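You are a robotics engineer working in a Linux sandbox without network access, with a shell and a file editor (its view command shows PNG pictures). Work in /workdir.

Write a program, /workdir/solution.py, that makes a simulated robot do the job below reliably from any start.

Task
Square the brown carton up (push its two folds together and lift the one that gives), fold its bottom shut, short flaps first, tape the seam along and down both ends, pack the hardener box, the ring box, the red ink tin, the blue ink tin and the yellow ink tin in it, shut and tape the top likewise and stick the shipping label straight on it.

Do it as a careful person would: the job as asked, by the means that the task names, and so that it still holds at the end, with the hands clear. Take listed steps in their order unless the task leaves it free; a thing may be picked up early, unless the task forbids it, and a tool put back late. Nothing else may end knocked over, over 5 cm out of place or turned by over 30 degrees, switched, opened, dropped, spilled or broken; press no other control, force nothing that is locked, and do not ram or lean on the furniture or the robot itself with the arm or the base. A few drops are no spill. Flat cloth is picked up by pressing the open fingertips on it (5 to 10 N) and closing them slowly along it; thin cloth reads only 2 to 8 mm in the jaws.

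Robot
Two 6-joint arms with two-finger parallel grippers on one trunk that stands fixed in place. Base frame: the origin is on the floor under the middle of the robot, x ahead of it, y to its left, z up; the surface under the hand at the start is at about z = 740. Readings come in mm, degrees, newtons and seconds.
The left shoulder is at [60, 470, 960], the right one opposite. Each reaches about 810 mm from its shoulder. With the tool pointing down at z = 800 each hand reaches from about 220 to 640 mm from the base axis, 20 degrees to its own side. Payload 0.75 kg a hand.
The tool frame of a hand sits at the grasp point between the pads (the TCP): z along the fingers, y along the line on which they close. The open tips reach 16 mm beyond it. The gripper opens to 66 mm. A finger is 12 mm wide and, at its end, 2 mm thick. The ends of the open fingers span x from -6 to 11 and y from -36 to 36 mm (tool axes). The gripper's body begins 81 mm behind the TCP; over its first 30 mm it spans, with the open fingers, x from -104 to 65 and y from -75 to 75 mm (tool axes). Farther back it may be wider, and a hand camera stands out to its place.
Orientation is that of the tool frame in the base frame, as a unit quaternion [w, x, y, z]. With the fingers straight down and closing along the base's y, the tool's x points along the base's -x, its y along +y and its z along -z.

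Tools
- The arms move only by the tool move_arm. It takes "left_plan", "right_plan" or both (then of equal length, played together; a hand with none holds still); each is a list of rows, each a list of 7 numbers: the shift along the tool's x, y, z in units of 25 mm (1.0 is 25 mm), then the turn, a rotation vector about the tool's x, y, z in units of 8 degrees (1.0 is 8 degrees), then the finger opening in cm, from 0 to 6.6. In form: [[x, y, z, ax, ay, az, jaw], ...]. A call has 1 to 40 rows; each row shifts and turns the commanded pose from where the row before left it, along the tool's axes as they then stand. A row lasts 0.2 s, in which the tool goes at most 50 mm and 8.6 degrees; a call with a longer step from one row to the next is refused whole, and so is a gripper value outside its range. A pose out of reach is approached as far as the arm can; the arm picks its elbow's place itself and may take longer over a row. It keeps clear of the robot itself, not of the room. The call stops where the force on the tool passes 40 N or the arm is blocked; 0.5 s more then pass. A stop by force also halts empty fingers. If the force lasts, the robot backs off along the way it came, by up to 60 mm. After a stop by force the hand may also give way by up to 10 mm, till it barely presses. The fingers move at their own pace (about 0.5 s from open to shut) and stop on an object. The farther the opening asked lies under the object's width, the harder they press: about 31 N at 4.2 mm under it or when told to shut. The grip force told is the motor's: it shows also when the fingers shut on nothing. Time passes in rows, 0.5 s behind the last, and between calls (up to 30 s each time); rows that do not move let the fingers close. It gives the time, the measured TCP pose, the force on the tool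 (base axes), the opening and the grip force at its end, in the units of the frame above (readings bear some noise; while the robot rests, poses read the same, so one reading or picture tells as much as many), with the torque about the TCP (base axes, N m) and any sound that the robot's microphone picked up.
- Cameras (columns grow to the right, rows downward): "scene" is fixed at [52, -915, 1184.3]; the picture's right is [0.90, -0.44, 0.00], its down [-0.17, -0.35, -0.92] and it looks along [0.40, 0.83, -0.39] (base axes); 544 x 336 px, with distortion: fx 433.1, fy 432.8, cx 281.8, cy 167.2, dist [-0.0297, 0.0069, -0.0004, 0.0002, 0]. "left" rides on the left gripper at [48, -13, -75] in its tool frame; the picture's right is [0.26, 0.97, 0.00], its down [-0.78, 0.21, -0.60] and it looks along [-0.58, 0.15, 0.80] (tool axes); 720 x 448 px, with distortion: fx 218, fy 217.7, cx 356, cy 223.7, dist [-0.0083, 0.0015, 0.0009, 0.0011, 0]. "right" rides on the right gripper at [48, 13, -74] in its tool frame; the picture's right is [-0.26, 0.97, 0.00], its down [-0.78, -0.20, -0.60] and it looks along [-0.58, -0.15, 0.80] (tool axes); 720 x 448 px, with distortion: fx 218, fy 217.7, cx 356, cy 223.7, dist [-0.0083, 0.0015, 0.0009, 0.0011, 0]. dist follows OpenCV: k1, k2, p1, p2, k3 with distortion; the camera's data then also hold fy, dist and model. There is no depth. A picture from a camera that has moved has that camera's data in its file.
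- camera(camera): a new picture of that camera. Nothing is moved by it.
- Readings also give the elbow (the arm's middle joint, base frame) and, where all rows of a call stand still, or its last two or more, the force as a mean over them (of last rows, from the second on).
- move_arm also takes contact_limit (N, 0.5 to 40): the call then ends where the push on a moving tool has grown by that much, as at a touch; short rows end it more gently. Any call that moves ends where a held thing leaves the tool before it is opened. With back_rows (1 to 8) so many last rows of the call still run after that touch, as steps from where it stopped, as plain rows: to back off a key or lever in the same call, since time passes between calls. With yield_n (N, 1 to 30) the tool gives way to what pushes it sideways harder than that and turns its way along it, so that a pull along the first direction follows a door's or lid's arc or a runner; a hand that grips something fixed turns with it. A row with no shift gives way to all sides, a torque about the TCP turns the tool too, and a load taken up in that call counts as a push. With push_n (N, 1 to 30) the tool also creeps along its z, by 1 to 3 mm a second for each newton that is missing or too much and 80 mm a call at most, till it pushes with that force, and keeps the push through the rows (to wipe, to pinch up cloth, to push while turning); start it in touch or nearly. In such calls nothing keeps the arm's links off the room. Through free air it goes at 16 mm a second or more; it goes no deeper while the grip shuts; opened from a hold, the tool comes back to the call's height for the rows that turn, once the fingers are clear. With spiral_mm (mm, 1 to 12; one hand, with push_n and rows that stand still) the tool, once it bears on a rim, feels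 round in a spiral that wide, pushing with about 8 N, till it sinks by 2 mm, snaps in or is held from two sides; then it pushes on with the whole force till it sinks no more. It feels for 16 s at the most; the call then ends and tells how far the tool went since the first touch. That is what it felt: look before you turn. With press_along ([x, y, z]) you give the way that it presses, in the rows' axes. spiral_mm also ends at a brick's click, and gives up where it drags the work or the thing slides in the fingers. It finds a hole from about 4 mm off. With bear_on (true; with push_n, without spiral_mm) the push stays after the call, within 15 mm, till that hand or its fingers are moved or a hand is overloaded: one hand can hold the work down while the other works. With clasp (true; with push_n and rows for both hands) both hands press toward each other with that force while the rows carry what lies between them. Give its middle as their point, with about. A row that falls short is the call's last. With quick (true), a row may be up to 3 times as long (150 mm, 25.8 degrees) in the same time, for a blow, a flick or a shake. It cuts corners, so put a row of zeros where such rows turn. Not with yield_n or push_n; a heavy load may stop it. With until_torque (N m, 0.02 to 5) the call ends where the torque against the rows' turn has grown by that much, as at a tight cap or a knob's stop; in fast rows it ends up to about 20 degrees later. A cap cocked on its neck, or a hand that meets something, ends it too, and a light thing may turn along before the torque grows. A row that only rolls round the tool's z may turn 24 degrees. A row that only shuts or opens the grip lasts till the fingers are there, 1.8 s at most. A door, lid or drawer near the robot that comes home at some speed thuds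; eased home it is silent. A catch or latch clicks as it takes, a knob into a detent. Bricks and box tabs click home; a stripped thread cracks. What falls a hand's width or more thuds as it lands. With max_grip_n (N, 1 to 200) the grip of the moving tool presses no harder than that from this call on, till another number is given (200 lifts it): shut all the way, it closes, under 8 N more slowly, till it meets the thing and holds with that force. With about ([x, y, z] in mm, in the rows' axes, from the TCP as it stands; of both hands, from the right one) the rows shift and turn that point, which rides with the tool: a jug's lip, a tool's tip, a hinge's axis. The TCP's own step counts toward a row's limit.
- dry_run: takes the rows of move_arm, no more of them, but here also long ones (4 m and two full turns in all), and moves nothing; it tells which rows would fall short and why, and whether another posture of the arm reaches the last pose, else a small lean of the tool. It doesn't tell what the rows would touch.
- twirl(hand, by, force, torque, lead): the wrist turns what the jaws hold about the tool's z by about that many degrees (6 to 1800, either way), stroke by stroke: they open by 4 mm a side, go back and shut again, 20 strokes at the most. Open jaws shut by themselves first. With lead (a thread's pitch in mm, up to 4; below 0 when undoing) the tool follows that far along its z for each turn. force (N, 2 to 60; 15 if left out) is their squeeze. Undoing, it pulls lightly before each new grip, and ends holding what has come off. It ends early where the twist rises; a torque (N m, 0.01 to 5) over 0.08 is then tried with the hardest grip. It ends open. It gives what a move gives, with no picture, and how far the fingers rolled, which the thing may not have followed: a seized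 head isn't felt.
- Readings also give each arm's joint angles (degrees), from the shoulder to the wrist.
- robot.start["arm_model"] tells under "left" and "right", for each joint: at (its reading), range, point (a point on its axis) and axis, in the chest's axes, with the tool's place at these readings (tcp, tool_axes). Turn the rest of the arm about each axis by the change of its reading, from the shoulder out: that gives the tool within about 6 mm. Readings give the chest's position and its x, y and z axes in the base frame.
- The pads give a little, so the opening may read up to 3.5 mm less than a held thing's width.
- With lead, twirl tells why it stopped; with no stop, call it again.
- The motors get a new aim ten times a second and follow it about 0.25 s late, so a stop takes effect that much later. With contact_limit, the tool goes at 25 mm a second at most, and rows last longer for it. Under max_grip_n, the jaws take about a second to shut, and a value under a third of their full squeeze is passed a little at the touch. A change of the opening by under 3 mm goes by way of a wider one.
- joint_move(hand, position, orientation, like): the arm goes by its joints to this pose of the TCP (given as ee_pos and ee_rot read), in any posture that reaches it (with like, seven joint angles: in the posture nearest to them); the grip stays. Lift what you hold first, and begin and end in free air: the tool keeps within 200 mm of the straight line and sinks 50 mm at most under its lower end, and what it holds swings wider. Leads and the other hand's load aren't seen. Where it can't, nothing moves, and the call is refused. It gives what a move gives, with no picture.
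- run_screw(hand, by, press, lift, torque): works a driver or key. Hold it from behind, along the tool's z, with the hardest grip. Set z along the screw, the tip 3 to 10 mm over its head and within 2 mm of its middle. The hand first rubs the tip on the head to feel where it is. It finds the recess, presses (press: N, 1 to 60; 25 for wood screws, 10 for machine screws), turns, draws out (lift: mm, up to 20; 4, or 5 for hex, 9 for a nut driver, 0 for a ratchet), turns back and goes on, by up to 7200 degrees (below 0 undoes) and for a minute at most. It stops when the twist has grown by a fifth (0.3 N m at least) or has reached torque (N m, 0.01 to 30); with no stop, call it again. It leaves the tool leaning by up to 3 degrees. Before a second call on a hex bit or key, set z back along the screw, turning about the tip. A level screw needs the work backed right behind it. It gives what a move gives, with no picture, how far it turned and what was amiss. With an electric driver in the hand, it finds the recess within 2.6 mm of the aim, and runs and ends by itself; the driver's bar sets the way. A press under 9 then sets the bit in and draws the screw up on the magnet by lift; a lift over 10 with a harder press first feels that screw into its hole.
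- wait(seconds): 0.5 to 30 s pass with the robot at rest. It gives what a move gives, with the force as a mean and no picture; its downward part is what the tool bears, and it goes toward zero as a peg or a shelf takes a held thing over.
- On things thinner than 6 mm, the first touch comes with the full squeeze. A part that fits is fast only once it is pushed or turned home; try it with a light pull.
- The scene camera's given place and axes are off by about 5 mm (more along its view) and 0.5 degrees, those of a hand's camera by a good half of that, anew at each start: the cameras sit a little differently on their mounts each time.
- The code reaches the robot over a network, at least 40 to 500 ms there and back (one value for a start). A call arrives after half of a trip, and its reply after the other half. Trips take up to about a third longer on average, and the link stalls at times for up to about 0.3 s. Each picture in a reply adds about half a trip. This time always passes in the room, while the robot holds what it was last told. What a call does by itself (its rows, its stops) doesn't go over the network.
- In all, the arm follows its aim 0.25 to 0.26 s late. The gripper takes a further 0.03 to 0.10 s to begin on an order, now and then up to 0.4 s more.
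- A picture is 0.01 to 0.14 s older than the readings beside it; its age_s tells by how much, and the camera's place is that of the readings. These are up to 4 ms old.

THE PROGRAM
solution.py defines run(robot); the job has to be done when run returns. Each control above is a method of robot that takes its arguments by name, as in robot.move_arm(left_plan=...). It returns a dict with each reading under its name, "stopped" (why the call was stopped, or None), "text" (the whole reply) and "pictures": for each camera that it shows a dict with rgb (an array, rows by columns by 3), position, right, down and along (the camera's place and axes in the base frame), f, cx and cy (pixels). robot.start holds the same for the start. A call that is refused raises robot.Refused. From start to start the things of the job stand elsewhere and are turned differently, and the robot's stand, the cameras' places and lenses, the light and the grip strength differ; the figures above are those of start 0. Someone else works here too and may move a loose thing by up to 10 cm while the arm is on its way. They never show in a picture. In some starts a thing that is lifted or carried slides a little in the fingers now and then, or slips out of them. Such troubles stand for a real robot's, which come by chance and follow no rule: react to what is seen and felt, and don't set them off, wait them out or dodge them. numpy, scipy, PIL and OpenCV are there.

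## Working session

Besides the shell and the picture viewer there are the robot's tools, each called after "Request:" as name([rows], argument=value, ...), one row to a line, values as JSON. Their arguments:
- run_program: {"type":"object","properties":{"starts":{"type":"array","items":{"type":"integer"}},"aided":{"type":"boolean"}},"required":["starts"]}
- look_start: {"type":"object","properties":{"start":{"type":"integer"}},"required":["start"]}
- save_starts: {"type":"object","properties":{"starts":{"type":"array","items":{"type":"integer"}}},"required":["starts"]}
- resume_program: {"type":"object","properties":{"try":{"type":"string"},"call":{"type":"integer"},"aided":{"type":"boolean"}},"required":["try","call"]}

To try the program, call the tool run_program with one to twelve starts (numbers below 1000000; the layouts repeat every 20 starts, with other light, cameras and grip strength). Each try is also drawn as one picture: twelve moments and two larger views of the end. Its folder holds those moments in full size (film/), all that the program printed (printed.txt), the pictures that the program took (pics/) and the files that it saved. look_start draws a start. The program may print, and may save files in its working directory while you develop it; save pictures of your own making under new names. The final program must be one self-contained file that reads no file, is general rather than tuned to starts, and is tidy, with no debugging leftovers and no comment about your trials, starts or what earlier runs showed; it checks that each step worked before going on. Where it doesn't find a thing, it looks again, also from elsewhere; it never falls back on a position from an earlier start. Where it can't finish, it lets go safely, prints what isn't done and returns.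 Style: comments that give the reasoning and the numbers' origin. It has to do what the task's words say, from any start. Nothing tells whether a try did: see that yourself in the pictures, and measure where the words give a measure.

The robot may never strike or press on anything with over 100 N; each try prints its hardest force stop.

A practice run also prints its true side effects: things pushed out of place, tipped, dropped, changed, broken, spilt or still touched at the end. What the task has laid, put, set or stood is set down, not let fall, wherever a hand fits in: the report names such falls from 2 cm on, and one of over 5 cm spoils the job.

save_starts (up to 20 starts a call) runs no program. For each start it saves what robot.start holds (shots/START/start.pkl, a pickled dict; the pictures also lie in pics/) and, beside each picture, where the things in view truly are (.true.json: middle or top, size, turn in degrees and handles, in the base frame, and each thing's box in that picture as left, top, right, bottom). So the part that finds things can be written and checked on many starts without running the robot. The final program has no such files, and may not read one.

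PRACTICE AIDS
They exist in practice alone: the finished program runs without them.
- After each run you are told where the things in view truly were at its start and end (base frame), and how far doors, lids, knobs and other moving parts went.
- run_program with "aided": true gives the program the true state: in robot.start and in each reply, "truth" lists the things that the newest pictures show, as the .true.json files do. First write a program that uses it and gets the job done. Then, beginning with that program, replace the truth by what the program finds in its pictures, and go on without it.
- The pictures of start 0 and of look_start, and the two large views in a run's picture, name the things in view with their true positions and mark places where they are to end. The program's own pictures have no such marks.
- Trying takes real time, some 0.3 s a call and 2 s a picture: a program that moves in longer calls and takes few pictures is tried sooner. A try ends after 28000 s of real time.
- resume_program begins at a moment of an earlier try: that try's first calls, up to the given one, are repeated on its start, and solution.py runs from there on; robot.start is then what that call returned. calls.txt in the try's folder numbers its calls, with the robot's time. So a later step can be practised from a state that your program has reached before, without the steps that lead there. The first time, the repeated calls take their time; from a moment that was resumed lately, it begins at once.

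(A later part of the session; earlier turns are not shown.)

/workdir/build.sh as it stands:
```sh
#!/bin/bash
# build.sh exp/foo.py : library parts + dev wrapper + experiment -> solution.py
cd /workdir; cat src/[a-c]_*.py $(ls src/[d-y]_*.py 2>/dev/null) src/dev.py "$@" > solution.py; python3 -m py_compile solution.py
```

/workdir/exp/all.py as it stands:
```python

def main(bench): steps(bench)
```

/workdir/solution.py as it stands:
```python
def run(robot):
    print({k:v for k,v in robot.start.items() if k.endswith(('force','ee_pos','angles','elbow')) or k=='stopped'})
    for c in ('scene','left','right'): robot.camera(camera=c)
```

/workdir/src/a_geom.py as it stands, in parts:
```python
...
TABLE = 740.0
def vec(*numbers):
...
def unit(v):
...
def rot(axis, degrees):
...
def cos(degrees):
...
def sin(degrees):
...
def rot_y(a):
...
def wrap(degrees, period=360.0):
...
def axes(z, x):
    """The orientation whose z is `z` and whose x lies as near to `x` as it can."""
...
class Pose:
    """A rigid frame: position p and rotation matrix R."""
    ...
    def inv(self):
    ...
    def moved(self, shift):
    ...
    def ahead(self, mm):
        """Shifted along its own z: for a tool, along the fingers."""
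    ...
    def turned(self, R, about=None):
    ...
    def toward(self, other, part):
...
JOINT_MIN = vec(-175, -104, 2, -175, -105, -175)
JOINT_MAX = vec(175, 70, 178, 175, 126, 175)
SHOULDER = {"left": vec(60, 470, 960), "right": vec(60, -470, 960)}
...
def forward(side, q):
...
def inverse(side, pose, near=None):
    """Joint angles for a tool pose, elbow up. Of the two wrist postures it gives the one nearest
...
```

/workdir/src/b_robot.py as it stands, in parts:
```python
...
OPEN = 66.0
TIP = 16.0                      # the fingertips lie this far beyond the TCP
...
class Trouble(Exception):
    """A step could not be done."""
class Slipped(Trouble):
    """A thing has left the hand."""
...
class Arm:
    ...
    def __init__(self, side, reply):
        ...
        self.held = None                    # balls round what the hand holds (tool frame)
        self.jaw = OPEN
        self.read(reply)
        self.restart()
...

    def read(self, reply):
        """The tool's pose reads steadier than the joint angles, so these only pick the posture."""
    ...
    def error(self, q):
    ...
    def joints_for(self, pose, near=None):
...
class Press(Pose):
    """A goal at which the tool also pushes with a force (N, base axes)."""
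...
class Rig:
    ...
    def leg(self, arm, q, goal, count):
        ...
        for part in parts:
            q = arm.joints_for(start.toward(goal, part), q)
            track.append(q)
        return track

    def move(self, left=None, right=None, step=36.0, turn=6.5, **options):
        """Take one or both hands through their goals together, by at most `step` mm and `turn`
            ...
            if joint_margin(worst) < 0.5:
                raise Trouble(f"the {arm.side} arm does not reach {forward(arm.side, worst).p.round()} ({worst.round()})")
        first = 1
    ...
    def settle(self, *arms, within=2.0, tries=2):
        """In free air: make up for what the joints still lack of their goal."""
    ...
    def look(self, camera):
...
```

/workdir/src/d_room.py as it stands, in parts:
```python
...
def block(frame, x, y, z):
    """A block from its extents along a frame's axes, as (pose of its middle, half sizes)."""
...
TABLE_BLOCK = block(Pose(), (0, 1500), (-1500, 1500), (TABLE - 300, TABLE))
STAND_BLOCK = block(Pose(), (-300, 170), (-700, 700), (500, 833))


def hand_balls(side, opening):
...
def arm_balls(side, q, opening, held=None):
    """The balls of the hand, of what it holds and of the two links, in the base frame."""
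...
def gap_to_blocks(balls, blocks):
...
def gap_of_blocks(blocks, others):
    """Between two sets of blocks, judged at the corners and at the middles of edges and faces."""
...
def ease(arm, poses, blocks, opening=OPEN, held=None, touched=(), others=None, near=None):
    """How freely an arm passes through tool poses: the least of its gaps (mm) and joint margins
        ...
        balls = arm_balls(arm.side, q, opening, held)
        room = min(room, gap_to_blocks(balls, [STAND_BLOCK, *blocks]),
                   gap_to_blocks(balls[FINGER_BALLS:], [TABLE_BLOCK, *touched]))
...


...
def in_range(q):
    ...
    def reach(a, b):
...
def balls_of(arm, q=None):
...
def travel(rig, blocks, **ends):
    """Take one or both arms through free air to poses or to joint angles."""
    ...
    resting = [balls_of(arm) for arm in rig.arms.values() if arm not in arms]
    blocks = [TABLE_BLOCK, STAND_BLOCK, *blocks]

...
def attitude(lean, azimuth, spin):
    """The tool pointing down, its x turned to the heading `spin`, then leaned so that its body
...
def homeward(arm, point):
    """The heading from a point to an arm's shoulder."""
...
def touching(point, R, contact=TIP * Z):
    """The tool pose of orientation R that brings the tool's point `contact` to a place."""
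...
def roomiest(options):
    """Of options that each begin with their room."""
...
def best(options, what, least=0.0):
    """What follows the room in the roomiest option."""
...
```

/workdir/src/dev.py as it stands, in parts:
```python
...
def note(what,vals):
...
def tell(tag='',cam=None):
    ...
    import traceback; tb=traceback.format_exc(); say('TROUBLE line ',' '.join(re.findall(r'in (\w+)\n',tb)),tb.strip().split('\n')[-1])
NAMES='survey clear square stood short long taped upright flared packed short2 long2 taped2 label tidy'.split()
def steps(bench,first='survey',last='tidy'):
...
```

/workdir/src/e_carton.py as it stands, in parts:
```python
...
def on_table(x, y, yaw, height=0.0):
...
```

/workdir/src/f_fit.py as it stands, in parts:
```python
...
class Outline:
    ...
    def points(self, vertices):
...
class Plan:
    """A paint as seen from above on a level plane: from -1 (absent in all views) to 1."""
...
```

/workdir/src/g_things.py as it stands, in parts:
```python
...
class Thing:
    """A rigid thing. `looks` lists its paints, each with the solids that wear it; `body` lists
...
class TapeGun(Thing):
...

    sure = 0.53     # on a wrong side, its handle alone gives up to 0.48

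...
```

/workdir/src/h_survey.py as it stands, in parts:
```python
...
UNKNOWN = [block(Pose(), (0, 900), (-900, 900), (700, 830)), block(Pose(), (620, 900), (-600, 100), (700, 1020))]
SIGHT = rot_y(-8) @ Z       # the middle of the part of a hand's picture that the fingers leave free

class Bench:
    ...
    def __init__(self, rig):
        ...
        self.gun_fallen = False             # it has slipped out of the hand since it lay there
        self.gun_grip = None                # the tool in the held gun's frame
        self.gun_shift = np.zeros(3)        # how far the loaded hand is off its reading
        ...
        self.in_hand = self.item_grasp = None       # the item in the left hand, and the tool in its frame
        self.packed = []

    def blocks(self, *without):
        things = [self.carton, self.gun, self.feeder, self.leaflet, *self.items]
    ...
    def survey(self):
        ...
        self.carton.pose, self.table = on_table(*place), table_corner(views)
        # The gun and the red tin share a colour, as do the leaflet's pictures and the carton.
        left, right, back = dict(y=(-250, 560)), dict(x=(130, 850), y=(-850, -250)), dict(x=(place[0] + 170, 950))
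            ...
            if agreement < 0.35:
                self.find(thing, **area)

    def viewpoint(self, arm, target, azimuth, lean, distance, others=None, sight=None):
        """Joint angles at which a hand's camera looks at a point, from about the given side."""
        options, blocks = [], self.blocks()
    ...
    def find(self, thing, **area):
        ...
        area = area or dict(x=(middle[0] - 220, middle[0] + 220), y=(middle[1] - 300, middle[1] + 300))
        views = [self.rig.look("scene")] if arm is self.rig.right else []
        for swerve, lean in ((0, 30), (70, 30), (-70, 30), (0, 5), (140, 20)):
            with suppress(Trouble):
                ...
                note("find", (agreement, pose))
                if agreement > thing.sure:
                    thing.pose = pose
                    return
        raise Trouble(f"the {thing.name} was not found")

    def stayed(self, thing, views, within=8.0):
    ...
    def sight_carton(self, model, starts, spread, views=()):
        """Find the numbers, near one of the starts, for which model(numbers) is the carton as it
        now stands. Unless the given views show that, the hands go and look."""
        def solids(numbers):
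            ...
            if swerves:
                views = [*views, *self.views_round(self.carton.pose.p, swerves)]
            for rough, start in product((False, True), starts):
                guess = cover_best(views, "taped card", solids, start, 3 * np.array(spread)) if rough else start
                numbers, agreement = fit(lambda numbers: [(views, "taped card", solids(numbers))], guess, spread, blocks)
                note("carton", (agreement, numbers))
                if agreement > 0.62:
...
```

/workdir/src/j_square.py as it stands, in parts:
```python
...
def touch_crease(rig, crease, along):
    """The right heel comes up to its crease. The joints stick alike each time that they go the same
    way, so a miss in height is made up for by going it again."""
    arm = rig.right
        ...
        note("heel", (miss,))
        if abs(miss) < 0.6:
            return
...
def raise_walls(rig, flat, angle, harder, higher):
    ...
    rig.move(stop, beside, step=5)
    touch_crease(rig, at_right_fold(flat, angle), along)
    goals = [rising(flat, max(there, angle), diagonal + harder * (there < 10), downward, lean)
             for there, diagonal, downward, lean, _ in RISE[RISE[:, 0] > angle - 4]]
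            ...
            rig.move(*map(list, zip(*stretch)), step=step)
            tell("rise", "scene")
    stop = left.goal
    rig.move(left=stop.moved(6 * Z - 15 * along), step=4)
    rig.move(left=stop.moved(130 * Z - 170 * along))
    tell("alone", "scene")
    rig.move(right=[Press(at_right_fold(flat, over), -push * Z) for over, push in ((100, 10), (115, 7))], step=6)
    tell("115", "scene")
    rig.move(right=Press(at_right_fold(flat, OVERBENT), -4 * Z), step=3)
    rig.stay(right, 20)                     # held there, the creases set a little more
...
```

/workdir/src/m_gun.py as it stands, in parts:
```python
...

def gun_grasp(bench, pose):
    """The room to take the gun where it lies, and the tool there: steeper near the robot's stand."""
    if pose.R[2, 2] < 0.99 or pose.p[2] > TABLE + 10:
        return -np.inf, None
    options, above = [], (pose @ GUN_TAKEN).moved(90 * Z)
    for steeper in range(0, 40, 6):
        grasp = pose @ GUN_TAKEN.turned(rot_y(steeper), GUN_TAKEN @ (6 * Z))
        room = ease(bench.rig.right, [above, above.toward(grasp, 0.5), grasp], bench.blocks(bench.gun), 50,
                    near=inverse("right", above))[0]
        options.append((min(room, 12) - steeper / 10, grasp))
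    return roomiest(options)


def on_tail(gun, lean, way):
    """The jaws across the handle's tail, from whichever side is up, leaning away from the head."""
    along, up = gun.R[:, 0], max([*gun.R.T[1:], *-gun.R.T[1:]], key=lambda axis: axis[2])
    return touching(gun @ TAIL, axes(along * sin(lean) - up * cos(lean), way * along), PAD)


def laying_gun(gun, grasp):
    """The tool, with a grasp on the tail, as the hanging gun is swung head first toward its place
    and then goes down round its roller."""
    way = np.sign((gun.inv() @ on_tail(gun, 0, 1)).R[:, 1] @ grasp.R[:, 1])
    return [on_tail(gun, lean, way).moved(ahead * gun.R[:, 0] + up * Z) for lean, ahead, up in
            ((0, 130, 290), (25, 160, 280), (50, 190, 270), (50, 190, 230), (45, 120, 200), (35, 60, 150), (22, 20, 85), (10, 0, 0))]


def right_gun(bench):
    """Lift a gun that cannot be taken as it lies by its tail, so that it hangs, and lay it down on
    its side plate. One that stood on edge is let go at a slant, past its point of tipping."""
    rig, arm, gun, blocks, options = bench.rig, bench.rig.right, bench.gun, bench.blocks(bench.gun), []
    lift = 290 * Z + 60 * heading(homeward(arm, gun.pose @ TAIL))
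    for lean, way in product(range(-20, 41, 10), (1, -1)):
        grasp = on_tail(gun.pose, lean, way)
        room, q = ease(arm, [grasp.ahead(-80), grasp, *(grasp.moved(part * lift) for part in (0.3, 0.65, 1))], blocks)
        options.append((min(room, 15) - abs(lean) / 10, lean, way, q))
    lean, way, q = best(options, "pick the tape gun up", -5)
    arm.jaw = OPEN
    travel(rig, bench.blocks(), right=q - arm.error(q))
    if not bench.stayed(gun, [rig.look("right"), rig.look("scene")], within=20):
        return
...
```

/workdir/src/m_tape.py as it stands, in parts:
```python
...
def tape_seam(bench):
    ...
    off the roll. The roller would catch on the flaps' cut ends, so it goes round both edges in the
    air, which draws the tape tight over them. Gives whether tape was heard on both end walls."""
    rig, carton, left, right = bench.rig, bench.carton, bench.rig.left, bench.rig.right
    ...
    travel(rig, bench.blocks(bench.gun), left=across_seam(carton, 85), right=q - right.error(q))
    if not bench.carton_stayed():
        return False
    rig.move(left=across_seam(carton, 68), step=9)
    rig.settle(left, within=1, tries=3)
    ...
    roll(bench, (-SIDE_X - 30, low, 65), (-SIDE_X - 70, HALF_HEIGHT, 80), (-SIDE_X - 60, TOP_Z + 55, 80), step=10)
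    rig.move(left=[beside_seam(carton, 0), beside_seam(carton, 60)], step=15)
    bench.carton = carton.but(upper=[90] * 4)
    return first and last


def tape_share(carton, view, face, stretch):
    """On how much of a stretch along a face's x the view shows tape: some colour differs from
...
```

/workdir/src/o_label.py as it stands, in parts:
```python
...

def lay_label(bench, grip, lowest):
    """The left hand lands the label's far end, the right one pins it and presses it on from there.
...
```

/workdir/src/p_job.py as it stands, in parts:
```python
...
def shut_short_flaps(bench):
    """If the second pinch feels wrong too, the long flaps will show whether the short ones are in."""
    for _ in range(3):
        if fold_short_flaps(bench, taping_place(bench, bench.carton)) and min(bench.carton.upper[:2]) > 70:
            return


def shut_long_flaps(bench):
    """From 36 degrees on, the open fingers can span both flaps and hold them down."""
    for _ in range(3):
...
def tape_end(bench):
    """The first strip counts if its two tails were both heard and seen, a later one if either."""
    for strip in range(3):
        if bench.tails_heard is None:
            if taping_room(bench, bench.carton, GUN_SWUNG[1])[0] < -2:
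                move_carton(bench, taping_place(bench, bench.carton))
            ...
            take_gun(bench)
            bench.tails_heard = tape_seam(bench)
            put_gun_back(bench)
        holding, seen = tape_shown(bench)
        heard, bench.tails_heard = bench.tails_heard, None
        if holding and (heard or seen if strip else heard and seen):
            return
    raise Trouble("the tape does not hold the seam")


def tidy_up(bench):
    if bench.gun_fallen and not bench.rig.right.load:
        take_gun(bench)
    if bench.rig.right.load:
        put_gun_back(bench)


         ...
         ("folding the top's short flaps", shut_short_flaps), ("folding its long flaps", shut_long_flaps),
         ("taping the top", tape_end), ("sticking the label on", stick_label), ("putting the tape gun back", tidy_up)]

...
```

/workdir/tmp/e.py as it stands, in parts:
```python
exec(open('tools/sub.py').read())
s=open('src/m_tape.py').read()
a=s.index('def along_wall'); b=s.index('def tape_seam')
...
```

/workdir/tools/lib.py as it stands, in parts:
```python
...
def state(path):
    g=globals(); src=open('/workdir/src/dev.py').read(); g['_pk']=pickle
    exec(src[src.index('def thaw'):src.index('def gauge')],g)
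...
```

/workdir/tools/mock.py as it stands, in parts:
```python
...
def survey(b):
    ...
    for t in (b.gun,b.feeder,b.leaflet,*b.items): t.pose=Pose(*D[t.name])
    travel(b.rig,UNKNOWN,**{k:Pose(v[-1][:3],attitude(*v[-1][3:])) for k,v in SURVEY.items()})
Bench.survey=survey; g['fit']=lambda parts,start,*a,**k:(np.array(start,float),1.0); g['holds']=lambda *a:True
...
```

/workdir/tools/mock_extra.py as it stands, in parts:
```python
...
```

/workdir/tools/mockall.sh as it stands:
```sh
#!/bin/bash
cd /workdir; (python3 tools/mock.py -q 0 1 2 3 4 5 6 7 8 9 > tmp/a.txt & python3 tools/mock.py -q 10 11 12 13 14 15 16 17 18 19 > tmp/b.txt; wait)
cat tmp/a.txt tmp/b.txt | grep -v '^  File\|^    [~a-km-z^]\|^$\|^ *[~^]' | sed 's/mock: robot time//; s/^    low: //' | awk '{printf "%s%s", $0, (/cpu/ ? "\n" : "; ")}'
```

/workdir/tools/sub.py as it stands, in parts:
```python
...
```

```bash
cd /workdir && python3 - <<'E'
exec(open('tools/sub.py').read())
s=open('src/m_gun.py').read()
head=s[:s.index('def gun_grasp')]
new='''def gun_grasp(bench, pose):
    """The room to take the gun where it lies, and the tool there: steeper near the robot's stand.
    It must lie on its plate with its head pointing away from the robot."""
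    arm, options, above = bench.rig.right, [], (pose @ GUN_TAKEN).moved(90 * Z)
    for steeper in range(0, 40, 6):
        grasp = pose @ GUN_TAKEN.turned(rot_y(steeper), GUN_TAKEN @ (6 * Z))
        room = ease(arm, [above, above.toward(grasp, 0.5), grasp], bench.blocks(bench.gun), 50, near=inverse("right", above))[0]
        options.append((min(room, 12) - steeper / 10, grasp))
    room, grasp = roomiest(options)
    lies_well = pose.R[2, 2] > 0.99 and pose.p[2] < TABLE + 10 and cos(pose.yaw - homeward(arm, grasp.p)) < -0.25
    return room if lies_well else -np.inf, grasp


def on_tail(gun, lean, way, sideways=0):
    """The jaws across the handle's tail, from whichever side is up. The tool leans away from the
    head and sideways; `way` tells if its y runs with the gun's or against it."""
    along, side = gun.R[:, 0], np.sign(gun.R[2, 2])
    R = axes(along * sin(lean) - side * gun.R[:, 2] * cos(lean), -way * side * along)
    return touching(gun @ TAIL, rot(along, sideways) @ R, PAD)


def laying_gun(gun, way):
    """The tool as the hanging gun is swung head first toward its place and goes down round its roller."""
    return [on_tail(gun, lean, way).moved(ahead * gun.R[:, 0] + up * Z) for lean, ahead, up in
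            ((0, 130, 290), (25, 160, 280), (50, 190, 270), (50, 190, 230), (45, 120, 200), (35, 60, 150), (22, 20, 85), (10, 0, 0))]


def laying_plan(bench, way):
    """The room to lay the hanging gun down where it can be taken, that place and the first joint angles."""
    blocks, options = bench.blocks(bench.gun), []
    for place in product((300, 350, 400), (-600, -520, -440, -360), range(-45, 46, 15)):
        pose = on_table(*place) @ Pose(TAIL * (-1, -1, 0))
        room, q = ease(bench.rig.right, laying_gun(pose, way), blocks, 30)
        if room > 0:
            swept = block(pose, (-292, 70), (-30, 115), (0, 60))
            room = min(room, gap_of_blocks([swept], blocks), gun_grasp(bench, pose)[0] + 8)
        options.append((room, pose, q))
    return roomiest(options)


def lay_gun_down(bench):
    rig, arm = bench.rig, bench.rig.right
    pose, q = best([laying_plan(bench, bench.gun_hangs)], "lay the tape gun down", -3)
    travel(rig, bench.blocks(bench.gun), right=q - arm.error(q))
    *down, last = laying_gun(pose, bench.gun_hangs)
    rig.move(right=down, step=10)
    bench.gun.pose, bench.gun_hangs, arm.load, arm.held = pose, 0, 0.0, None
    rig.move(right=last, step=6)
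    rig.grip(arm, OPEN)
    rig.move(right=last.ahead(-80), step=12)
    bench.find(bench.gun)


def nudge_gun(bench):
    """With shut fingers, tip over a gun that stands on edge, best onto its plate, or draw one that
    cannot be gripped where it lies toward the free middle of the right hand's reach."""
    rig, arm, gun, options = bench.rig, bench.rig.right, bench.gun, []

    def stroke(side, R):
        wheel, axle = gun.pose @ ROLL.mean(0), gun.pose.R[:, 2]
        if abs(axle[2]) < 0.5:
            start, shift, push = wheel + 55 * side * axle + 32 * Z, -105 * side * axle * (1, 1, 0), 0
        else:
            start, shift, push = wheel + 27 * Z, 90 * unit((vec(430, -440 + 40 * side, 0) - wheel) * (1, 1, 0)), 12
        first, last = touching(start, R), touching(start + shift, R)
        return [first.moved(80 * Z), first.moved(8 * Z), Press(first, -push * Z), Press(last, -push * Z), last.moved(80 * Z)]

    home = homeward(arm, gun.pose @ GUN_WEIGHT)
    for side, lean, spin in product((1, -1), (-10, 10, 30), range(0, 360, 45)):
        R = attitude(lean, home, home + spin)
        room, q = ease(arm, stroke(side, R), bench.blocks(gun), 0, touched=gun.blocks)
        options.append((min(room, 15) + 4 * side - lean / 20, side, R, q))
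    side, R, q = best(options, "get at the tape gun", -4)
    arm.jaw = OPEN
    travel(rig, bench.blocks(), right=q - arm.error(q))
    if bench.stayed(gun, [rig.look("right"), rig.look("scene")], within=20):
        rig.grip(arm, 0, max_grip_n=15)
        rig.move(right=stroke(side, R), step=6)
        rig.grip(arm, OPEN)
        bench.find(gun)


def hang_gun(bench):
    """Lift a gun that cannot be taken as it lies by its tail, so that it hangs head down."""
    rig, arm, gun, options = bench.rig, bench.rig.right, bench.gun, []
    home = (SHOULDER["right"] - gun.pose @ TAIL) * (1, 1, 0)
    lift = 290 * Z + (np.linalg.norm(home) - 350) / 1.5 * unit(home)
    for way in (1, -1) if abs(gun.pose.R[2, 2]) > 0.5 else ():
        laying_room = laying_plan(bench, way)[0]
        for lean, sideways in product(range(-20, 41, 10), (0, -12, 12)):
            grasp = on_tail(gun.pose, lean, way, sideways)
            room, q = ease(arm, [grasp.ahead(-70), *(grasp.moved(part * lift) for part in (0, 0.3, 0.65, 1))], bench.blocks(gun))
            options.append((min(room, laying_room, 15) - abs(lean) / 10 - abs(sideways) / 4, (lean, way, sideways), q))
    if roomiest(options)[0] < 0:
        return nudge_gun(bench)
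    hold, q = best(options, "pick the tape gun up")
    arm.jaw = OPEN
    travel(rig, bench.blocks(), right=q - arm.error(q))
    if not bench.stayed(gun, [rig.look("right"), rig.look("scene")], within=20):
        return
    grasp = on_tail(gun.pose, *hold)
    if close_on_gun(rig, [grasp.ahead(-35), grasp], 16):       # at half the grip it hangs within 20 degrees of plumb
        bench.gun_hangs, arm.load, arm.load_point = hold[1], 4.0, PAD
        rig.move(right=grasp.moved(lift), step=10)
        arm.held = np.array([(0, 0, 140, 70), (0, 0, 220, 40)], float)
        if not holds_gun(arm):
            raise Slipped(gun)


def close_on_gun(rig, approach, force):
    """Go in and grip. If the hand does not get there or finds no handle, it goes back, open."""
    arm, start = rig.right, rig.right.goal
    for goal in approach:
        if rig.move(right=goal, step=10) or np.linalg.norm(arm.pose.p - goal.p) > 14:
            break
        rig.settle(arm)
    if np.linalg.norm(arm.pose.p - approach[-1].p) < 7:
        rig.grip(arm, 0, max_grip_n=force)
    if not holds_gun(arm):
        rig.grip(arm, OPEN)
        rig.move(right=start)
    return holds_gun(arm)


def grasp_gun(bench):
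    rig, arm, gun = bench.rig, bench.rig.right, bench.gun
    arm.jaw = 50
    travel(rig, bench.blocks(), right=(gun.pose @ GUN_TAKEN).moved(90 * Z))
    if not bench.stayed(gun, [rig.look("right"), rig.look("scene")]):
        return
    if not bench.gun_fallen and np.linalg.norm(gun.pose @ GUN_WEIGHT - bench.gun_home @ GUN_WEIGHT) > 35:
        bench.gun_home = gun.pose           # someone has put it there
    grasp, flat = gun_grasp(bench, gun.pose)[1], gun.pose @ GUN_TAKEN
    if close_on_gun(rig, [grasp.moved(35 * Z), grasp], 200):
        bench.gun_grip, arm.load, arm.load_point = GUN_SWUNG[1], 4.0, GUN_TAKEN.inv() @ GUN_WEIGHT
        rig.move(right=flat.moved(80 * Z), step=10, turn=3)
        rig.move(right=flat.moved(120 * Z))
        sight_gun(bench, guesses=GUN_SWUNG)


def gun_slid(bench):
    """How far the jaws are from where they should hold the handle, in the gun's frame."""
    return bench.gun_grip @ (12 * Z) - GUN_TAKEN @ (12 * Z)


def take_gun(bench):
    """From however it lies. If it has slid in the jaws by a third of its handle's height, it is taken anew."""
    for _ in range(16):
        if bench.gun_hangs:
            lay_gun_down(bench)
        elif not bench.rig.right.load:
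            (grasp_gun if gun_grasp(bench, bench.gun.pose)[0] > 0 else hang_gun)(bench)
        elif gun_slid(bench)[2] > 10:
            put_gun_back(bench)
        else:
            return
    raise Trouble("the tape gun could not be picked up")


def put_gun_back(bench):
    """Its head meets the table first, and it swings back in the jaws as the hand goes on down."""
    rig, arm, gun = bench.rig, bench.rig.right, bench.gun
    gun.pose = bench.gun_home
    travel(rig, bench.blocks(gun), right=(gun.pose @ GUN_TAKEN).moved((115 + max(gun_slid(bench)[2], 0)) * Z))
    rig.settle(arm)
    sight_gun(bench)
    grasp, flat = (pose.moved(gun.pose.R @ gun_slid(bench)) for pose in (gun_grasp(bench, gun.pose)[1], gun.pose @ GUN_TAKEN))
    rig.move(right=flat.moved(60 * Z), step=8)
    if not holds_gun(arm):
        raise Slipped(gun)
    arm.load, arm.held, arm.touch_point = 0.0, None, TIP * Z
    rig.move(right=[grasp.moved(10 * Z), Press(grasp, -3 * Z)], step=8, turn=3)
    tell("gun down")
    rig.grip(arm, 50)
    rig.move(right=[arm.pose.moved(35 * Z), flat.moved(90 * Z)], step=15)
    bench.gun_fallen = not bench.stayed(gun, [rig.look("right"), rig.look("scene")], within=25)


def find_fallen_gun(bench):
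    rig, arm = bench.rig, bench.rig.right
    bench.gun.pose = on_table(*(arm.pose @ arm.load_point)[:2], 0) @ Pose(GUN_WEIGHT * (-1, -1, 0))
    arm.load, arm.held, arm.touch_point, bench.gun_hangs, bench.gun_fallen = 0.0, None, TIP * Z, 0, True
    rig.grip(arm, OPEN)
    bench.find(bench.gun)
'''
open('src/m_gun.py','w').write(head+new)
sub('src/h_survey.py',[
("        self.gun_grip = None  ","        self.gun_hangs = 0                  # 1 or -1 while it is held by its tail\n        self.gun_grip = None  "),
("                self.find(thing, **area)\n\n    def viewpoint","                self.find(thing, **area)\n        self.gun_home = self.gun.pose\n\n    def viewpoint"),
("        # The gun and the red tin share","        rig.left.fixtures = [*ROBOT_BLOCKS, block(self.table, (-900, 900), (WALL, WALL + 200), (0, 900))]\n        # The gun and the red tin share"),
("SIGHT = rot_y(-8)","WALL = 155.0                # a partition runs along the table's left edge, this far from it\nSIGHT = rot_y(-8)"),
('''        views = [self.rig.look("scene")] if arm is self.rig.right else []
''','''        views, found = [self.rig.look("scene")] if arm is self.rig.right else [], []
'''),
('''                if agreement > thing.sure:
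                    thing.pose = pose
                    return
        raise Trouble(f"the {thing.name} was not found")''','''                found.append((agreement, pose))
                if agreement > thing.sure:
                    break
        if roomiest(found[-3:])[0] < min(thing.sure, 0.5):
            raise Trouble(f"the {thing.name} was not found")
        thing.pose = roomiest(found[-3:])[1]'''),
('''                views = [*views, *self.views_round(self.carton.pose.p, swerves)]
''','''                views = [*views, *self.views_round(self.carton.pose.p, swerves)]
                plan = Plan(views, "card", self.carton.pose.p[2], x=(130, 620), y=(-450, 450), blocks=blocks)
                middle = np.median(plan.points[plan.image > plan.image.max() - 0.4], axis=0)
                starts = [*starts, starts[-1] + np.pad((middle - model(starts[-1]).pose.p)[:2], (0, len(spread) - 2))]
'''),
('''now stands. Unless the given views show that, the hands go and look."""''','''now stands. Unless the given views show that, the hands go and look, and the place where they
        see most card is tried too: the first two numbers shift the carton."""'''),
])
sub('src/g_things.py',[("    sure = 0.53     # on a wrong side, its handle alone gives up to 0.48","    sure = 0.68     # on a wrong side, its handle and a part of its roll give up to 0.58")])
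sub('src/d_room.py',[
("(500, 833))\n","(500, 833))\nROBOT_BLOCKS = [STAND_BLOCK, *(block(Pose(at), (-45, 45), (-45, 45), (-130, 0)) for at in SHOULDER.values())]\n"),
("gap_to_blocks(balls, [STAND_BLOCK, *blocks])","gap_to_blocks(balls, [*arm.fixtures, *blocks])"),
("    blocks = [TABLE_BLOCK, STAND_BLOCK, *blocks]","    blocks = [TABLE_BLOCK, *rig.left.fixtures, *blocks]"),
])
sub('src/b_robot.py',[
("        self.jaw = OPEN\n","        self.fixtures = ROBOT_BLOCKS        # what it must always keep clear of\n        self.jaw = OPEN\n"),
('''            q = arm.joints_for(start.toward(goal, part), q)
            track.append(q)''','''            q = q + wrap(arm.joints_for(start.toward(goal, part), q) - q)
            # A joint that would go a little past its range waits at its end.
            within = np.clip(q, JOINT_MIN + 2, JOINT_MAX - 2)
            track.append(within if np.abs(within - q).max() < 15 else q)'''),
(''' {forward(arm.side, worst).p.round()} ({worst.round()})")''',''' that far")'''),
])
sub('src/p_job.py',[
('''    if bench.gun_fallen and not bench.rig.right.load:
        take_gun(bench)
    if bench.rig.right.load:
        put_gun_back(bench)
''','''    for _ in range(3):
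        if bench.gun_hangs or bench.gun_fallen and not bench.rig.right.load:
            take_gun(bench)
        if not bench.rig.right.load:
            return
        put_gun_back(bench)
'''),
('''("sticking the label on", stick_label), ("putting''','''("laying the label on", place_label), ("pressing it on straight", press_label),
         ("putting'''),
])
sub('src/j_square.py',[
('''    way, so a miss in height is made up for by going it again."""''','''    way, so if it is too high, it goes that way again, lower. The table keeps it from being too low."""'''),
("if abs(miss) < 0.6:","if miss < 0.6:"),
("    touch_crease(rig, at_right_fold(flat, angle), along)\n","    bias = right.bias.copy()\n    touch_crease(rig, at_right_fold(flat, angle), along)\n"),
('''            tell("rise", "scene")
    stop = left.goal
    rig.move(left=stop.moved(6 * Z - 15 * along), step=4)''','''            tell("rise", "scene")
        right.bias = bias
    # Pressed down with 10 N, the carton stays put without the left hand.
    stop, more = left.goal, -np.clip(10 - right.force[2], 0, 6) * Z
    rig.move(right=Press(right.goal, right.push + more))
    rig.move(left=stop.moved(6 * Z - 15 * along), step=4)'''),
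("Press(at_right_fold(flat, over), -push * Z)","Press(at_right_fold(flat, over), more - push * Z)"),
("OVERBENT), -4 * Z)","OVERBENT), more - 4 * Z)"),
])
s=open('src/o_label.py').read()
a=s.index('def lay_label')
s=s[:a]+'''def pressing_plan(bench, others):
    """The right hand's orientation on the label, and its joint angles above it."""
    arm, spot, options = bench.rig.right, label_spot(bench.carton), []
    for lean, spin in product((5, 15, 25), (180, 200, 220, 0)):
        R = attitude(lean, spin, spin)
        room, q = ease(arm, [dab(spot, 70, 130, R), dab(spot, 52, 0, R)], bench.blocks(bench.carton), 44, others=others)
        options.append((min(room, 15) - lean / 10 - spin % 180 / 10, R, q - arm.error(q)))
    return best(options, "press the label on", -6)


def lay_label(bench, grip, lowest):
    """The left hand lands the label's far end, and lets go once the right one has pinned it."""
    rig, left, right = bench.rig, bench.rig.left, bench.rig.right
    rig.grip(right, 44)
    rig.move(left=laying(bench.carton, lowest)[0] @ grip, step=15)
    left.held = np.column_stack([grip.inv() @ hanging()[[2, 4]], (40, 40)])
    bench.carton_stayed()
    spot, nips = label_spot(bench.carton), laying(bench.carton, lowest)
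    R, q = pressing_plan(bench, np.vstack([arm_balls("left", inverse("left", nip @ grip, left.q), 0) for nip in nips[::4]]))
    travel(rig, bench.blocks(), left=left.joints_for(nips[0] @ grip, left.q), right=q)
    rig.move(left=nips[1] @ grip, step=10)
    left.held, bench.label_grip, grip = None, None, sight_label(rig, grip)
    if grip is None:
        return
    rig.move(left=nips[1] @ grip, step=4)
    rig.settle(left, within=1)
    bench.label_laid = True
    rig.move(left=[nip @ grip for nip in nips[2:]], step=3)
    rig.move(right=dab(spot, 40, 15, R), step=15)
    rig.settle(right)
    rig.move(right=[dab(spot, 40, 2, R), Press(dab(spot, 40, 0, R), -6 * Z)], step=4)
    # The lower finger is drawn backward off the glue.
    left.jaw, let_go, back = 10, left.goal.moved(4 * Z), -spot.R[:, 0]
    rig.move(left=[let_go] * 3)
    rig.move(left=let_go.moved(30 * back), step=3)
    away = left.joints_for(let_go.moved(70 * back + 130 * Y + 80 * Z), left.q)
    rig.move(left=[let_go.moved(45 * back + 30 * Z), in_range(left.q + wrap(away - left.q))], step=20)
    rig.move(right=[dab(spot, 40, 3, R), dab(spot, 50, 40, R)], step=8)


def place_label(bench):
    for _ in range(5):
        if bench.label_grip:
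            lay_label(bench, *bench.label_grip)
        if bench.label_laid:
            return
        if label_plan(bench, bench.carton)[0] < -3:
            move_carton(bench, taping_place(bench, bench.carton))
        grip, lowest, q = best([label_plan(bench, bench.carton)], "take the label", -8)
        if peel_label(bench, grip, q):
            bench.label_grip = grip, lowest
    raise Trouble("the label could not be peeled off")


def press_label(bench):
    """Dab by dab, from the pinned end on."""
    rig, spot = bench.rig, label_spot(bench.carton)
    R, q = pressing_plan(bench, balls_of(rig.left))
    rig.right.jaw = 44
    travel(rig, bench.blocks(), right=q)
    rig.move(right=dab(spot, 56, 20, R), step=15)
    rig.settle(rig.right)
    rig.move(right=[goal for x in np.linspace(50, -50, 9) for goal in
                    (dab(spot, x + 6, 14, R), dab(spot, x, 6, R), *[Press(dab(spot, x, 0, R), -6 * Z)] * 2, dab(spot, x, 3, R))], step=8)
    rig.move(right=dab(spot, -20, 130, R), step=20)
    pose, agreement = Thing("label", [("light", [LABEL])], [], (0, 180)).fitted(bench.views_round(spot.p, lean=30), spot)
    note("label", (agreement, (spot.inv() @ pose).p, (spot.inv() @ pose).yaw))
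    if agreement < 0.4 or abs((spot.inv() @ pose).yaw) > 5:
        raise Trouble("the label does not lie straight on the carton")
'''
open('src/o_label.py','w').write(s)
sub('src/h_survey.py',[("        self.packed = []\n","        self.packed = []\n        self.label_grip, self.label_laid = None, False\n")])
sub('src/dev.py',[("taped2 label tidy","taped2 label pressed tidy")])
sub('src/m_tape.py',[('''    rig.move(left=[beside_seam(carton, 0), beside_seam(carton, 60)], step=15)
    bench.carton = carton.but(upper=[90] * 4)
    return first and last
''','''    rig.move(left=[beside_seam(carton, 0), beside_seam(carton, 60)], step=15)
    bench.carton, bench.tails_heard = carton.but(upper=[90] * 4), first and last
    # It leaves over the clear table; by the joints alone it would swing high and wide.
    weight = right.goal @ right.load_point
    rig.move(right=right.goal.moved(0.6 * (bench.gun_home @ GUN_WEIGHT - weight) * (1, 1, 0)), step=22)
'''),
("which draws the tape tight over them. Gives whether tape was heard on both end walls.","which draws the tape tight over them. Notes whether tape was heard on both end walls."),
('''    if not bench.carton_stayed():
        return False
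    rig.move(left=across''','''    if not bench.carton_stayed():
        return
    rig.move(left=across''')])
sub('src/p_job.py',[('''    for strip in range(3):
        if bench.tails_heard is None:
            if taping_room''','''    first = True
    for _ in range(5):
        if bench.tails_heard is None:
            if taping_room'''),
('''            bench.tails_heard = tape_seam(bench)
            put_gun_back(bench)
        holding, seen = tape_shown(bench)
        heard, bench.tails_heard = bench.tails_heard, None
        if holding and (heard or seen if strip else heard and seen):
            return
''','''            tape_seam(bench)
            put_gun_back(bench)
        if bench.tails_heard is not None:
            holding, seen = tape_shown(bench)
            heard, bench.tails_heard = bench.tails_heard, None
            if holding and (heard and seen if first else heard or seen):
                return
            first = False
''')])
E
grep -n 'def wrap' -A3 src/a_geom.py; grep -n 'def axes' -A8 src/a_geom.py; cat src/i_items.py
```

```text
67:def wrap(degrees, period=360.0):
68-    return (degrees + period / 2) % period - period / 2
69-
70-
75:def axes(z, x):
76-    """The orientation whose z is `z` and whose x lies as near to `x` as it can."""
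77-    z = unit(z)
78-    x = unit(np.asarray(x, float) - z * np.dot(x, z))
79-    return np.column_stack([x, np.cross(z, x), z])
80-
81-
82-class Pose:
83-    """A rigid frame: position p and rotation matrix R."""


# ----------------------------------------------------------------------------------------------
# Picking and placing the five items, which all stand on the left arm's side
# ----------------------------------------------------------------------------------------------

PAD = vec(2, 0, 8)      # the point between the fingers that is brought to an item's middle
RELEASE = 8             # how much wider than an item the jaws open to let it go
ASIDE = 200             # left of this y an item is out of the carton's way


def item_grasp(item, lean, spin):
    """The tool in an item's frame: across its width, near its top, leaning along its length."""
    return touching((item.size[2] - 9) * Z, attitude(lean, spin, spin), PAD)


def lean_of(grasp):
    return atan2(-grasp.R[2, 0], -grasp.R[2, 2])


def item_balls(item, grasp):
    length, width, height = item.size
    r = min(width, height) / 2
    middles = [(x, y, height / 2) for x in np.linspace(r - length / 2, length / 2 - r, 4) for y in (r - width / 2, width / 2 - r)]
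    return np.column_stack([grasp.inv() @ middles, np.full(len(middles), r + 1)])


def holds(arm, item):
    return abs(arm.width - item.size[1] + 1.5) < 5


def grasps(bench, item, leans):
    """Ways to take an item off the table: room, the tool in the item's frame, joint angles above."""
    arm, blocks, options = bench.rig.left, bench.blocks(item), []
    for lean, spin in product(leans, range(0, 360, 30 if item in bench.tins else 180)):
        grasp = item_grasp(item, lean, spin)
        room, q = ease(arm, [(item.pose @ grasp).moved(h * Z) for h in (80, 40, 0)], blocks)
        options.append((min(room, 15) - abs(lean) / 20 - np.abs(q - arm.q).max() / 100, grasp, q))
    return options


def slide_out(bench, item):
    """Draw an item that the jaws can't get round into the open, with the fingertips on its top."""
    rig, arm, blocks, options = bench.rig, bench.rig.left, bench.blocks(item), []
    for azimuth, spin in product(range(0, 360, 30), range(0, 360, 90)):
        start = touching(item.pose.p + item.size[2] * Z + 10 * heading(azimuth), attitude(25, azimuth, azimuth + spin))
        shift = 45 * heading(azimuth)
        room, q = ease(arm, [start.ahead(-80), start, start.moved(shift)], blocks, 0)
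        gap = gap_of_blocks([(pose.moved(shift), half) for pose, half in item.blocks], blocks)
        options.append((min(room, gap / 2), start, shift, q))
    start, shift, q = best(options, f"slide the {item.name} out")
    arm.jaw = 0
    travel(rig, bench.blocks(), left=q)
    rig.move(left=[start.ahead(-5), Press(start, -4 * Z), Press(start.moved(1.2 * shift), -4 * Z),
                   start.moved(shift).ahead(-60)], step=8)
    item.pose, arm.jaw = item.pose.moved(shift), OPEN


def pick(bench, item, leans):
    """Lift an item off the table. Its frame is turned, as its symmetry allows, so that the jaws
    close along its y."""
    rig, arm = bench.rig, bench.rig.left
    for _ in range(7):
        room, grasp, q = roomiest(grasps(bench, item, leans))
        note(f"take {item.name}", (room,))
        if room < -1:
            slide_out(bench, item)
            continue
        arm.jaw = OPEN
        travel(rig, bench.blocks(), left=q)
        if not bench.stayed(item, [rig.look("left")]):
            continue
        rig.move(left=(item.pose @ grasp).moved(32 * Z), step=20)
        rig.settle(arm)
        rig.move(left=item.pose @ grasp, step=10)
        rig.settle(arm)
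        if np.linalg.norm(arm.pose.p - (item.pose @ grasp).p) < 6:
            rig.grip(arm, 0, max_grip_n=20)
        if holds(arm, item):
            # The jaws centre the item between them; the other two ways it stays where it stood.
            grasp = grasp @ Pose(((item.pose @ grasp).inv() @ arm.pose).p * (1, 0, 1))
            rig.move(left=arm.goal.moved(65 * Z), step=15)
            if holds(arm, item):
                arm.held, spin = item_balls(item, grasp), Pose(R=rot_z(grasp.yaw))
                item.pose, bench.in_hand, bench.item_grasp = item.pose @ spin, item, spin.inv() @ grasp
                return
        rig.grip(arm, OPEN)
        rig.move(left=q)
    raise Trouble(f"the {item.name} could not be picked up")


def sight_held(bench, view):
    """Take the grasp as the hand's camera shows it: the item may have slid or swung between the pads."""
    arm, item, grasp = bench.rig.left, bench.in_hand, bench.item_grasp

    def seen(numbers):
        return (Pose(numbers[:3] + PAD, rot_y(numbers[3])) @ Pose(-PAD) @ grasp.inv()).inv()

    paint, solids = item.looks[0]
    numbers, agreement = fit(lambda numbers: [([view], paint, [view.tool @ seen(numbers).inv() @ solid for solid in solids])],
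                             np.zeros(4), [6, 1, 5, 5], reaches=(12, 8, 5, 3, 2))
    note("held", (agreement, numbers[:3], numbers[3]))
    grasp = seen(numbers) if agreement > 0.4 else grasp
    item.pose, arm.held, bench.item_grasp = view.tool @ grasp.inv(), item_balls(item, grasp), grasp


def set_down(bench, pose, rise, sideways=np.zeros(3)):
    """Lower the held item from right above a pose, or from a little to its side, let go and draw
    the fingers up. False, with the item still in hand, if something is in the way."""
    rig, arm, item, down = bench.rig, bench.rig.left, bench.in_hand, pose @ bench.item_grasp
    rig.move(left=down.moved(sideways + 52 * Z), step=15)
    rig.settle(arm, within=1.2)
    rig.move(left=[down.moved(sideways + 8 * Z), down.moved(7 * Z)], step=7)
    if arm.force[2] > 5 and arm.pose.p[2] > arm.goal.p[2] + 6:
        rig.move(left=down.moved(rise * Z), step=15)
        return False
    rig.move(left=Press(down, -Z), step=4)
    item.pose, arm.held, bench.in_hand = pose, None, None
    rig.grip(arm, item.size[1] + RELEASE)
    rig.move(left=arm.pose.moved(30 * Z), step=8)
    rig.move(left=down.moved(rise * Z), step=25)
    return True


def lost(bench):
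    """After a carry: whether the item has slipped out. If so, it is looked for."""
    arm, item = bench.rig.left, bench.in_hand
    if holds(arm, item):
        return False
    item.pose, arm.held, bench.in_hand = on_table(*arm.pose.p[:2], 0), None, None
    bench.rig.grip(arm, OPEN)
    bench.rig.move(left=arm.pose.moved(30 * Z))
    bench.find(item)
    return True


def free_spot(bench):
    """A place out of the way, in easy reach, with room for the fingers all round the held item.
    Gives the item's pose there and the joint angles above it."""
    arm, item, grasp, blocks, spots, options = bench.rig.left, bench.in_hand, bench.item_grasp, bench.blocks(), [], []
    for x, y, turn in product(range(220, 600, 15), range(ASIDE + 20, 500, 15), (0, 50, -50)):
        pose = on_table(x, y, item.pose.yaw + turn)
        reach = np.linalg.norm((pose.p - SHOULDER["left"])[:2])
        balls = item_balls(item, pose.inv())
        if 270 < reach < 520 and min(bench.inset(ball[:3]) - ball[3] for ball in balls) > 30:
            gap = gap_to_blocks(balls, blocks)
            spots.append((min(gap, 45) - np.linalg.norm(pose.p - item.pose.p) / 50 - abs(turn) / 60, pose))
    for worth, pose in sorted(spots, key=lambda spot: -spot[0])[:100]:
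        room, q = ease(arm, [(pose @ grasp).moved(h * Z) for h in (65, 30, 0)], blocks, near=arm.q)
        options.append((min(room, 15) + worth / 3 - np.abs(q - arm.q).max() / 100, pose, q))
    return best(options, f"put the {item.name} aside", 5)


def put_aside(bench):
    rig, item = bench.rig, bench.in_hand
    for _ in range(3):
        spot, q = free_spot(bench)
        travel(rig, bench.blocks(), left=q)
        if lost(bench):
            return
        sight_held(bench, rig.look("left"))
        if set_down(bench, spot, 70):
            return
        for other in bench.items:
            if other not in (item, *bench.packed):
                bench.find(other)
    raise Trouble(f"the {item.name} could not be set down")


def clear_space(bench):
    """Put the items that stand where the carton is to be worked on farther to the left."""
    for _ in range(2 * len(bench.items)):
        near = [item for item in bench.items if item.pose.p[1] < ASIDE]
        if not near:
            return
        leans = (0, 15, -15, 30, -30)
        item = max(near, key=lambda item: roomiest(grasps(bench, item, leans))[0])
        pick(bench, item, leans)
        put_aside(bench)
    raise Trouble("the items could not be put aside")
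```

```bash
cd /workdir && python3 - <<'E'
exec(open('tools/sub.py').read())
sub('src/o_label.py',[('''    rig.move(left=laying(bench.carton, lowest)[0] @ grip, step=15)
    left.held = np.column_stack([grip.inv() @ hanging()[[2, 4]], (40, 40)])
''','''    left.held = np.column_stack([grip.inv() @ hanging()[[2, 4]], (40, 40)])
    rig.move(left=laying(bench.carton, lowest)[0] @ grip, step=15)
''')])
s=open('src/o_label.py').read().replace('let_go','released'); open('src/o_label.py','w').write(s)
sub('tools/mock.py',[("    travel(b.rig,UNKNOWN","    b.gun_home=b.gun.pose; b.rig.left.fixtures=[*ROBOT_BLOCKS,block(b.table,(-900,900),(WALL,WALL+200),(0,900))]\n    travel(b.rig,UNKNOWN")])
E
./build.sh exp/all.py && time timeout 570 python3 tools/mock.py -q 11 & cd /workdir; sleep 3; timeout 570 python3 tools/mock.py -q 16; wait; cat src/n_pack.py
```

```text
    low: slide the carton along 5.5
    ERR run main steps done square_up sight_lying sight_carton __init__ project AttributeError: '_V' object has no attribute 'dist'
11 mock: robot time 145 s, 69 calls, 17 pics, cpu 3.6 s
    low: take ring box 0.3
    low: square the carton up 3.2
    ERR run main steps done square_up sight_lying sight_carton __init__ project AttributeError: '_V' object has no attribute 'dist'
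16 mock: robot time 136 s, 63 calls, 14 pics, cpu 3.7 s


# ----------------------------------------------------------------------------------------------
# Packing
# ----------------------------------------------------------------------------------------------

FLARE = -56     # bent out so far, the long flaps let the hand's cameras in
FLOOR = BOARD / 2 - SHORT_HINGE
# As they are creased, the top short flaps sweep both ends of the carton: they pass a tin within
# 50 mm of the middle and the ring box within 68. So the items go into the middle, the hardener box
# on two of the tins. In the order of Bench.items: x, y, height, the tilt that the edges of the
# bottom flaps give them, and how far off along y they come down, to keep off their neighbours.
SLOTS = [(37, -33, 0, -8, 0), (-25, -50, -1, 5, 8), (-24, 3, -1, 5, 12), (24, 48, -1, -6, 0), (-13, -12, 38, 5, 0)]


def slot_pose(slot, mirror):
    """In the carton's frame: the item's pose, and the way to where it comes down."""
    x, y, height, tilt, off = slot
    return Pose((mirror[0] * x, mirror[1] * y, FLOOR + height), rot_y(mirror[0] * tilt)), mirror[1] * off * Y


def over_rim(slot):
    """How far above its slot an item is clear of the flaps."""
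    return LONG_HINGE + FLAP + 20 - FLOOR - slot[2]


def ways_in(bench, carton, item, slot, mirror, grasps=None):
    """Ways to lower an item into a slot: room, the grasp, the item's pose there, joint angles above."""
    arm, options, rim = bench.rig.left, [], carton.rim
    blocks, opening = [*bench.blocks(bench.carton, *bench.items), *rim], item.size[1] + RELEASE
    contents = [block(carton.pose @ other.pose, *extents) for other in bench.packed for extents in other.body]
    hand, (place, sideways) = hand_balls("left", opening), slot_pose(slot, mirror)
    for grasp in grasps or [item_grasp(item, lean, 0) for lean in range(2, 39, 6)]:
        for turn in range(0, 360, 15) if item in bench.tins else (90, 270):
            pose = place @ Pose(R=rot_z(turn))
            way = [carton.pose @ pose.moved(off) @ grasp for off in (sideways + over_rim(slot) * Z, sideways + 7 * Z, 0)]
            balls = np.column_stack([way[-1] @ hand[:, :3], hand[:, 3]])
            if gap_to_blocks(balls, rim) > -5:
                room, q = ease(arm, way, blocks, opening)
                # A finger may graze a neighbour, which gives way.
                room = min(room, 14, gap_to_blocks(balls, contents) + 8)
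                options.append((room - np.abs(q - arm.q).max() / 200, grasp, pose, q))
    return options


def packing_plan(bench, carton):
    """The room to pack, and which way round the slots are best laid."""
    return roomiest((min(roomiest(ways_in(bench, carton, item, slot, mirror))[0] for item, slot in zip(bench.items, SLOTS)), mirror)
                    for mirror in product((1, -1), repeat=2))


def turn_upright(bench):
    """Turn the carton over on to its taped bottom, at a place where the left hand can pack it."""
    if not bench.carton.lower[0]:
        bench.carton = Carton(bench.carton.pose @ Pose(R=rot_y(180)), lower=(90,) * 4)
    carton, options, places = bench.carton, [], []
    next_place = taping_place(bench, carton)
    for place in product(range(300, 425, 20), range(-70, 40, 15), (-10, -20, -30)):
        flared = carton.but(upper=(0, 0, FLARE, FLARE)).at(*place)
        # Farther than 565 mm from its shoulder, the hand cannot lean as it must.
        too_far = max(np.linalg.norm(place[:2] - SHOULDER["left"][:2]) - 565, 0)
        room = min(footing(bench, flared) - 5, pinch_plan(bench, [flared, carton.at(*next_place)])[0], 10 - too_far / 4)
        options.append((room - np.linalg.norm(place - vec(340, -10, -20)) / 40, place))
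    for room, place in sorted(options, reverse=True)[:6]:
        upright = carton.at(*place)
        places.append((min(room, long_flap_plan(bench, upright, FLARE)[0],
                           packing_plan(bench, upright.but(upper=(0, 0, -25, -25)))[0]), place))
    for _ in range(4):
        plans, (start, tilt) = [], tilt_of(bench.carton, Y)
        for (room, place), tilt in product(places, (180, -180) if abs(tilt) > 170 else [tilt]):
            plan = turn_plan(bench, turning(carton, start, tilt, Y, place), FLANK_OF,
                             range(-60, 61, 15), [(-33, 33), (-20, 33), (-33, 20), (-10, 25), (20, 33)])
            plans.append((min(room, plan[0]) + (room + plan[0]) / 10, *plan[1:]))
        if turn_over(bench, Y, *best(plans, "turn the carton upright", -5)):
            return
    raise Trouble("the carton could not be turned upright")


def flare(bench):
    for _ in range(3):
        if max(bench.carton.upper[2:]) > -16:
            bend_long_flaps(bench, FLARE)


def pack_item(bench, item, slot, mirror):
    """False if it has to be taken up again. Once packed, its pose is kept in the carton's frame."""
    rig, arm = bench.rig, bench.rig.left
    options = ways_in(bench, bench.carton, item, slot, mirror)
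    pick(bench, item, {round(lean_of(option[1])) for option in options if option[0] > roomiest(options)[0] - 3})
    for _ in range(4):
        grasp = bench.item_grasp
        room, *way = roomiest(ways_in(bench, bench.carton, item, slot, mirror, [grasp]))
        note("way in", (room, lean_of(grasp), way and way[1].yaw))
        if room < -4:
            break
        _, pose, q = way
        travel(rig, bench.blocks(), left=q - arm.error(q))
        if lost(bench):
            return False
        views = [rig.look(camera) for camera in rig.mounts]
        sight_held(bench, views[0])
        slid = max(np.linalg.norm(bench.item_grasp.p - grasp.p), abs(lean_of(bench.item_grasp) - lean_of(grasp)))
        if bench.carton_stayed(views) and slid < 6:
            frame = bench.carton.pose
            if set_down(bench, frame @ pose, over_rim(slot), frame.R @ slot_pose(slot, mirror)[1]):
                item.pose = pose
                bench.packed.append(item)
                return True
    put_aside(bench)
    return False


def look_inside(bench):
    """From above, the left hand sees best where the carton and its contents are."""
    rig, middle = bench.rig, bench.carton.pose.p
    rig.left.jaw = OPEN
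    above = bench.view_from(rig.left, middle, homeward(rig.left, middle), 8, 350)
    carton = bench.sight_standing((0.5, 0.5, 8, 8), [above, rig.look("right")])
    for item in bench.packed:
        blocks = [block(carton.pose @ other.pose, *extents) for other in bench.packed if other is not item for extents in other.body]
        pose, agreement = item.fitted([above], carton.pose @ item.pose, [*blocks, *carton.rim], reaches=(9, 5, 3))
        note(item.name, (agreement, carton.pose.inv() @ pose.p))
        if agreement > 0.5:
            item.pose = carton.pose.inv() @ pose


def pack(bench):
    rig = bench.rig
    # The right hand watches the carton from where it is out of the left one's way.
    rig.right.jaw = OPEN
    travel(rig, bench.blocks(), right=bench.viewpoint(rig.right, bench.carton.pose.p, -100, 45, 450, balls_of(rig.left)))
    look_inside(bench)
    mirror, = best([packing_plan(bench, bench.carton)], "pack the carton", -4)
    for item, slot in zip(bench.items, SLOTS):
        if item in bench.packed:
            continue
        if not any(pack_item(bench, item, slot, mirror) for _ in range(4)):
            raise Trouble(f"the {item.name} could not be packed")
        look_inside(bench)
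        ishow(item)
real	0m4.026s
user	0m3.956s
sys	0m0.056s
```

```bash
cd /workdir && cat >> tools/mock_extra.py <<'E'
class _P:
    def __init__(s,*a,**k): s.image=np.ones((1,1)); s.points=np.zeros((1,1,3))
g['Plan']=_P
E
time timeout 570 python3 tools/mock.py -q 11 13 7 & cd /workdir; timeout 570 python3 tools/mock.py -q 16 0 3; wait
```

```text
    low: slide the carton along 5.5
    low: way in 5.6
done
11 mock: robot time 827 s, 338 calls, 148 pics, cpu 67.8 s
    low: take ring box 0.3
    low: square the carton up 3.2
    low: turn the carton upright 1.1
    low: way in 5.6
done
16 mock: robot time 800 s, 331 calls, 145 pics, cpu 71.7 s
    low: take ring box 4.1
    low: slide the carton along 3.7
    low: way in 5.7
done
13 mock: robot time 860 s, 352 calls, 150 pics, cpu 66.8 s
    low: take ring box -13.4
    low: take ring box -9.1
    low: way in 5.6
done
0 mock: robot time 844 s, 342 calls, 148 pics, cpu 66.2 s
    low: slide the carton along -0.1
    low: way in 5.3
done
3 mock: robot time 813 s, 337 calls, 148 pics, cpu 66.4 s
    low: way in 5.2
done
7 mock: robot time 856 s, 352 calls, 150 pics, cpu 72.5 s
real	3m27.662s
user	3m25.399s
sys	0m0.193s
```

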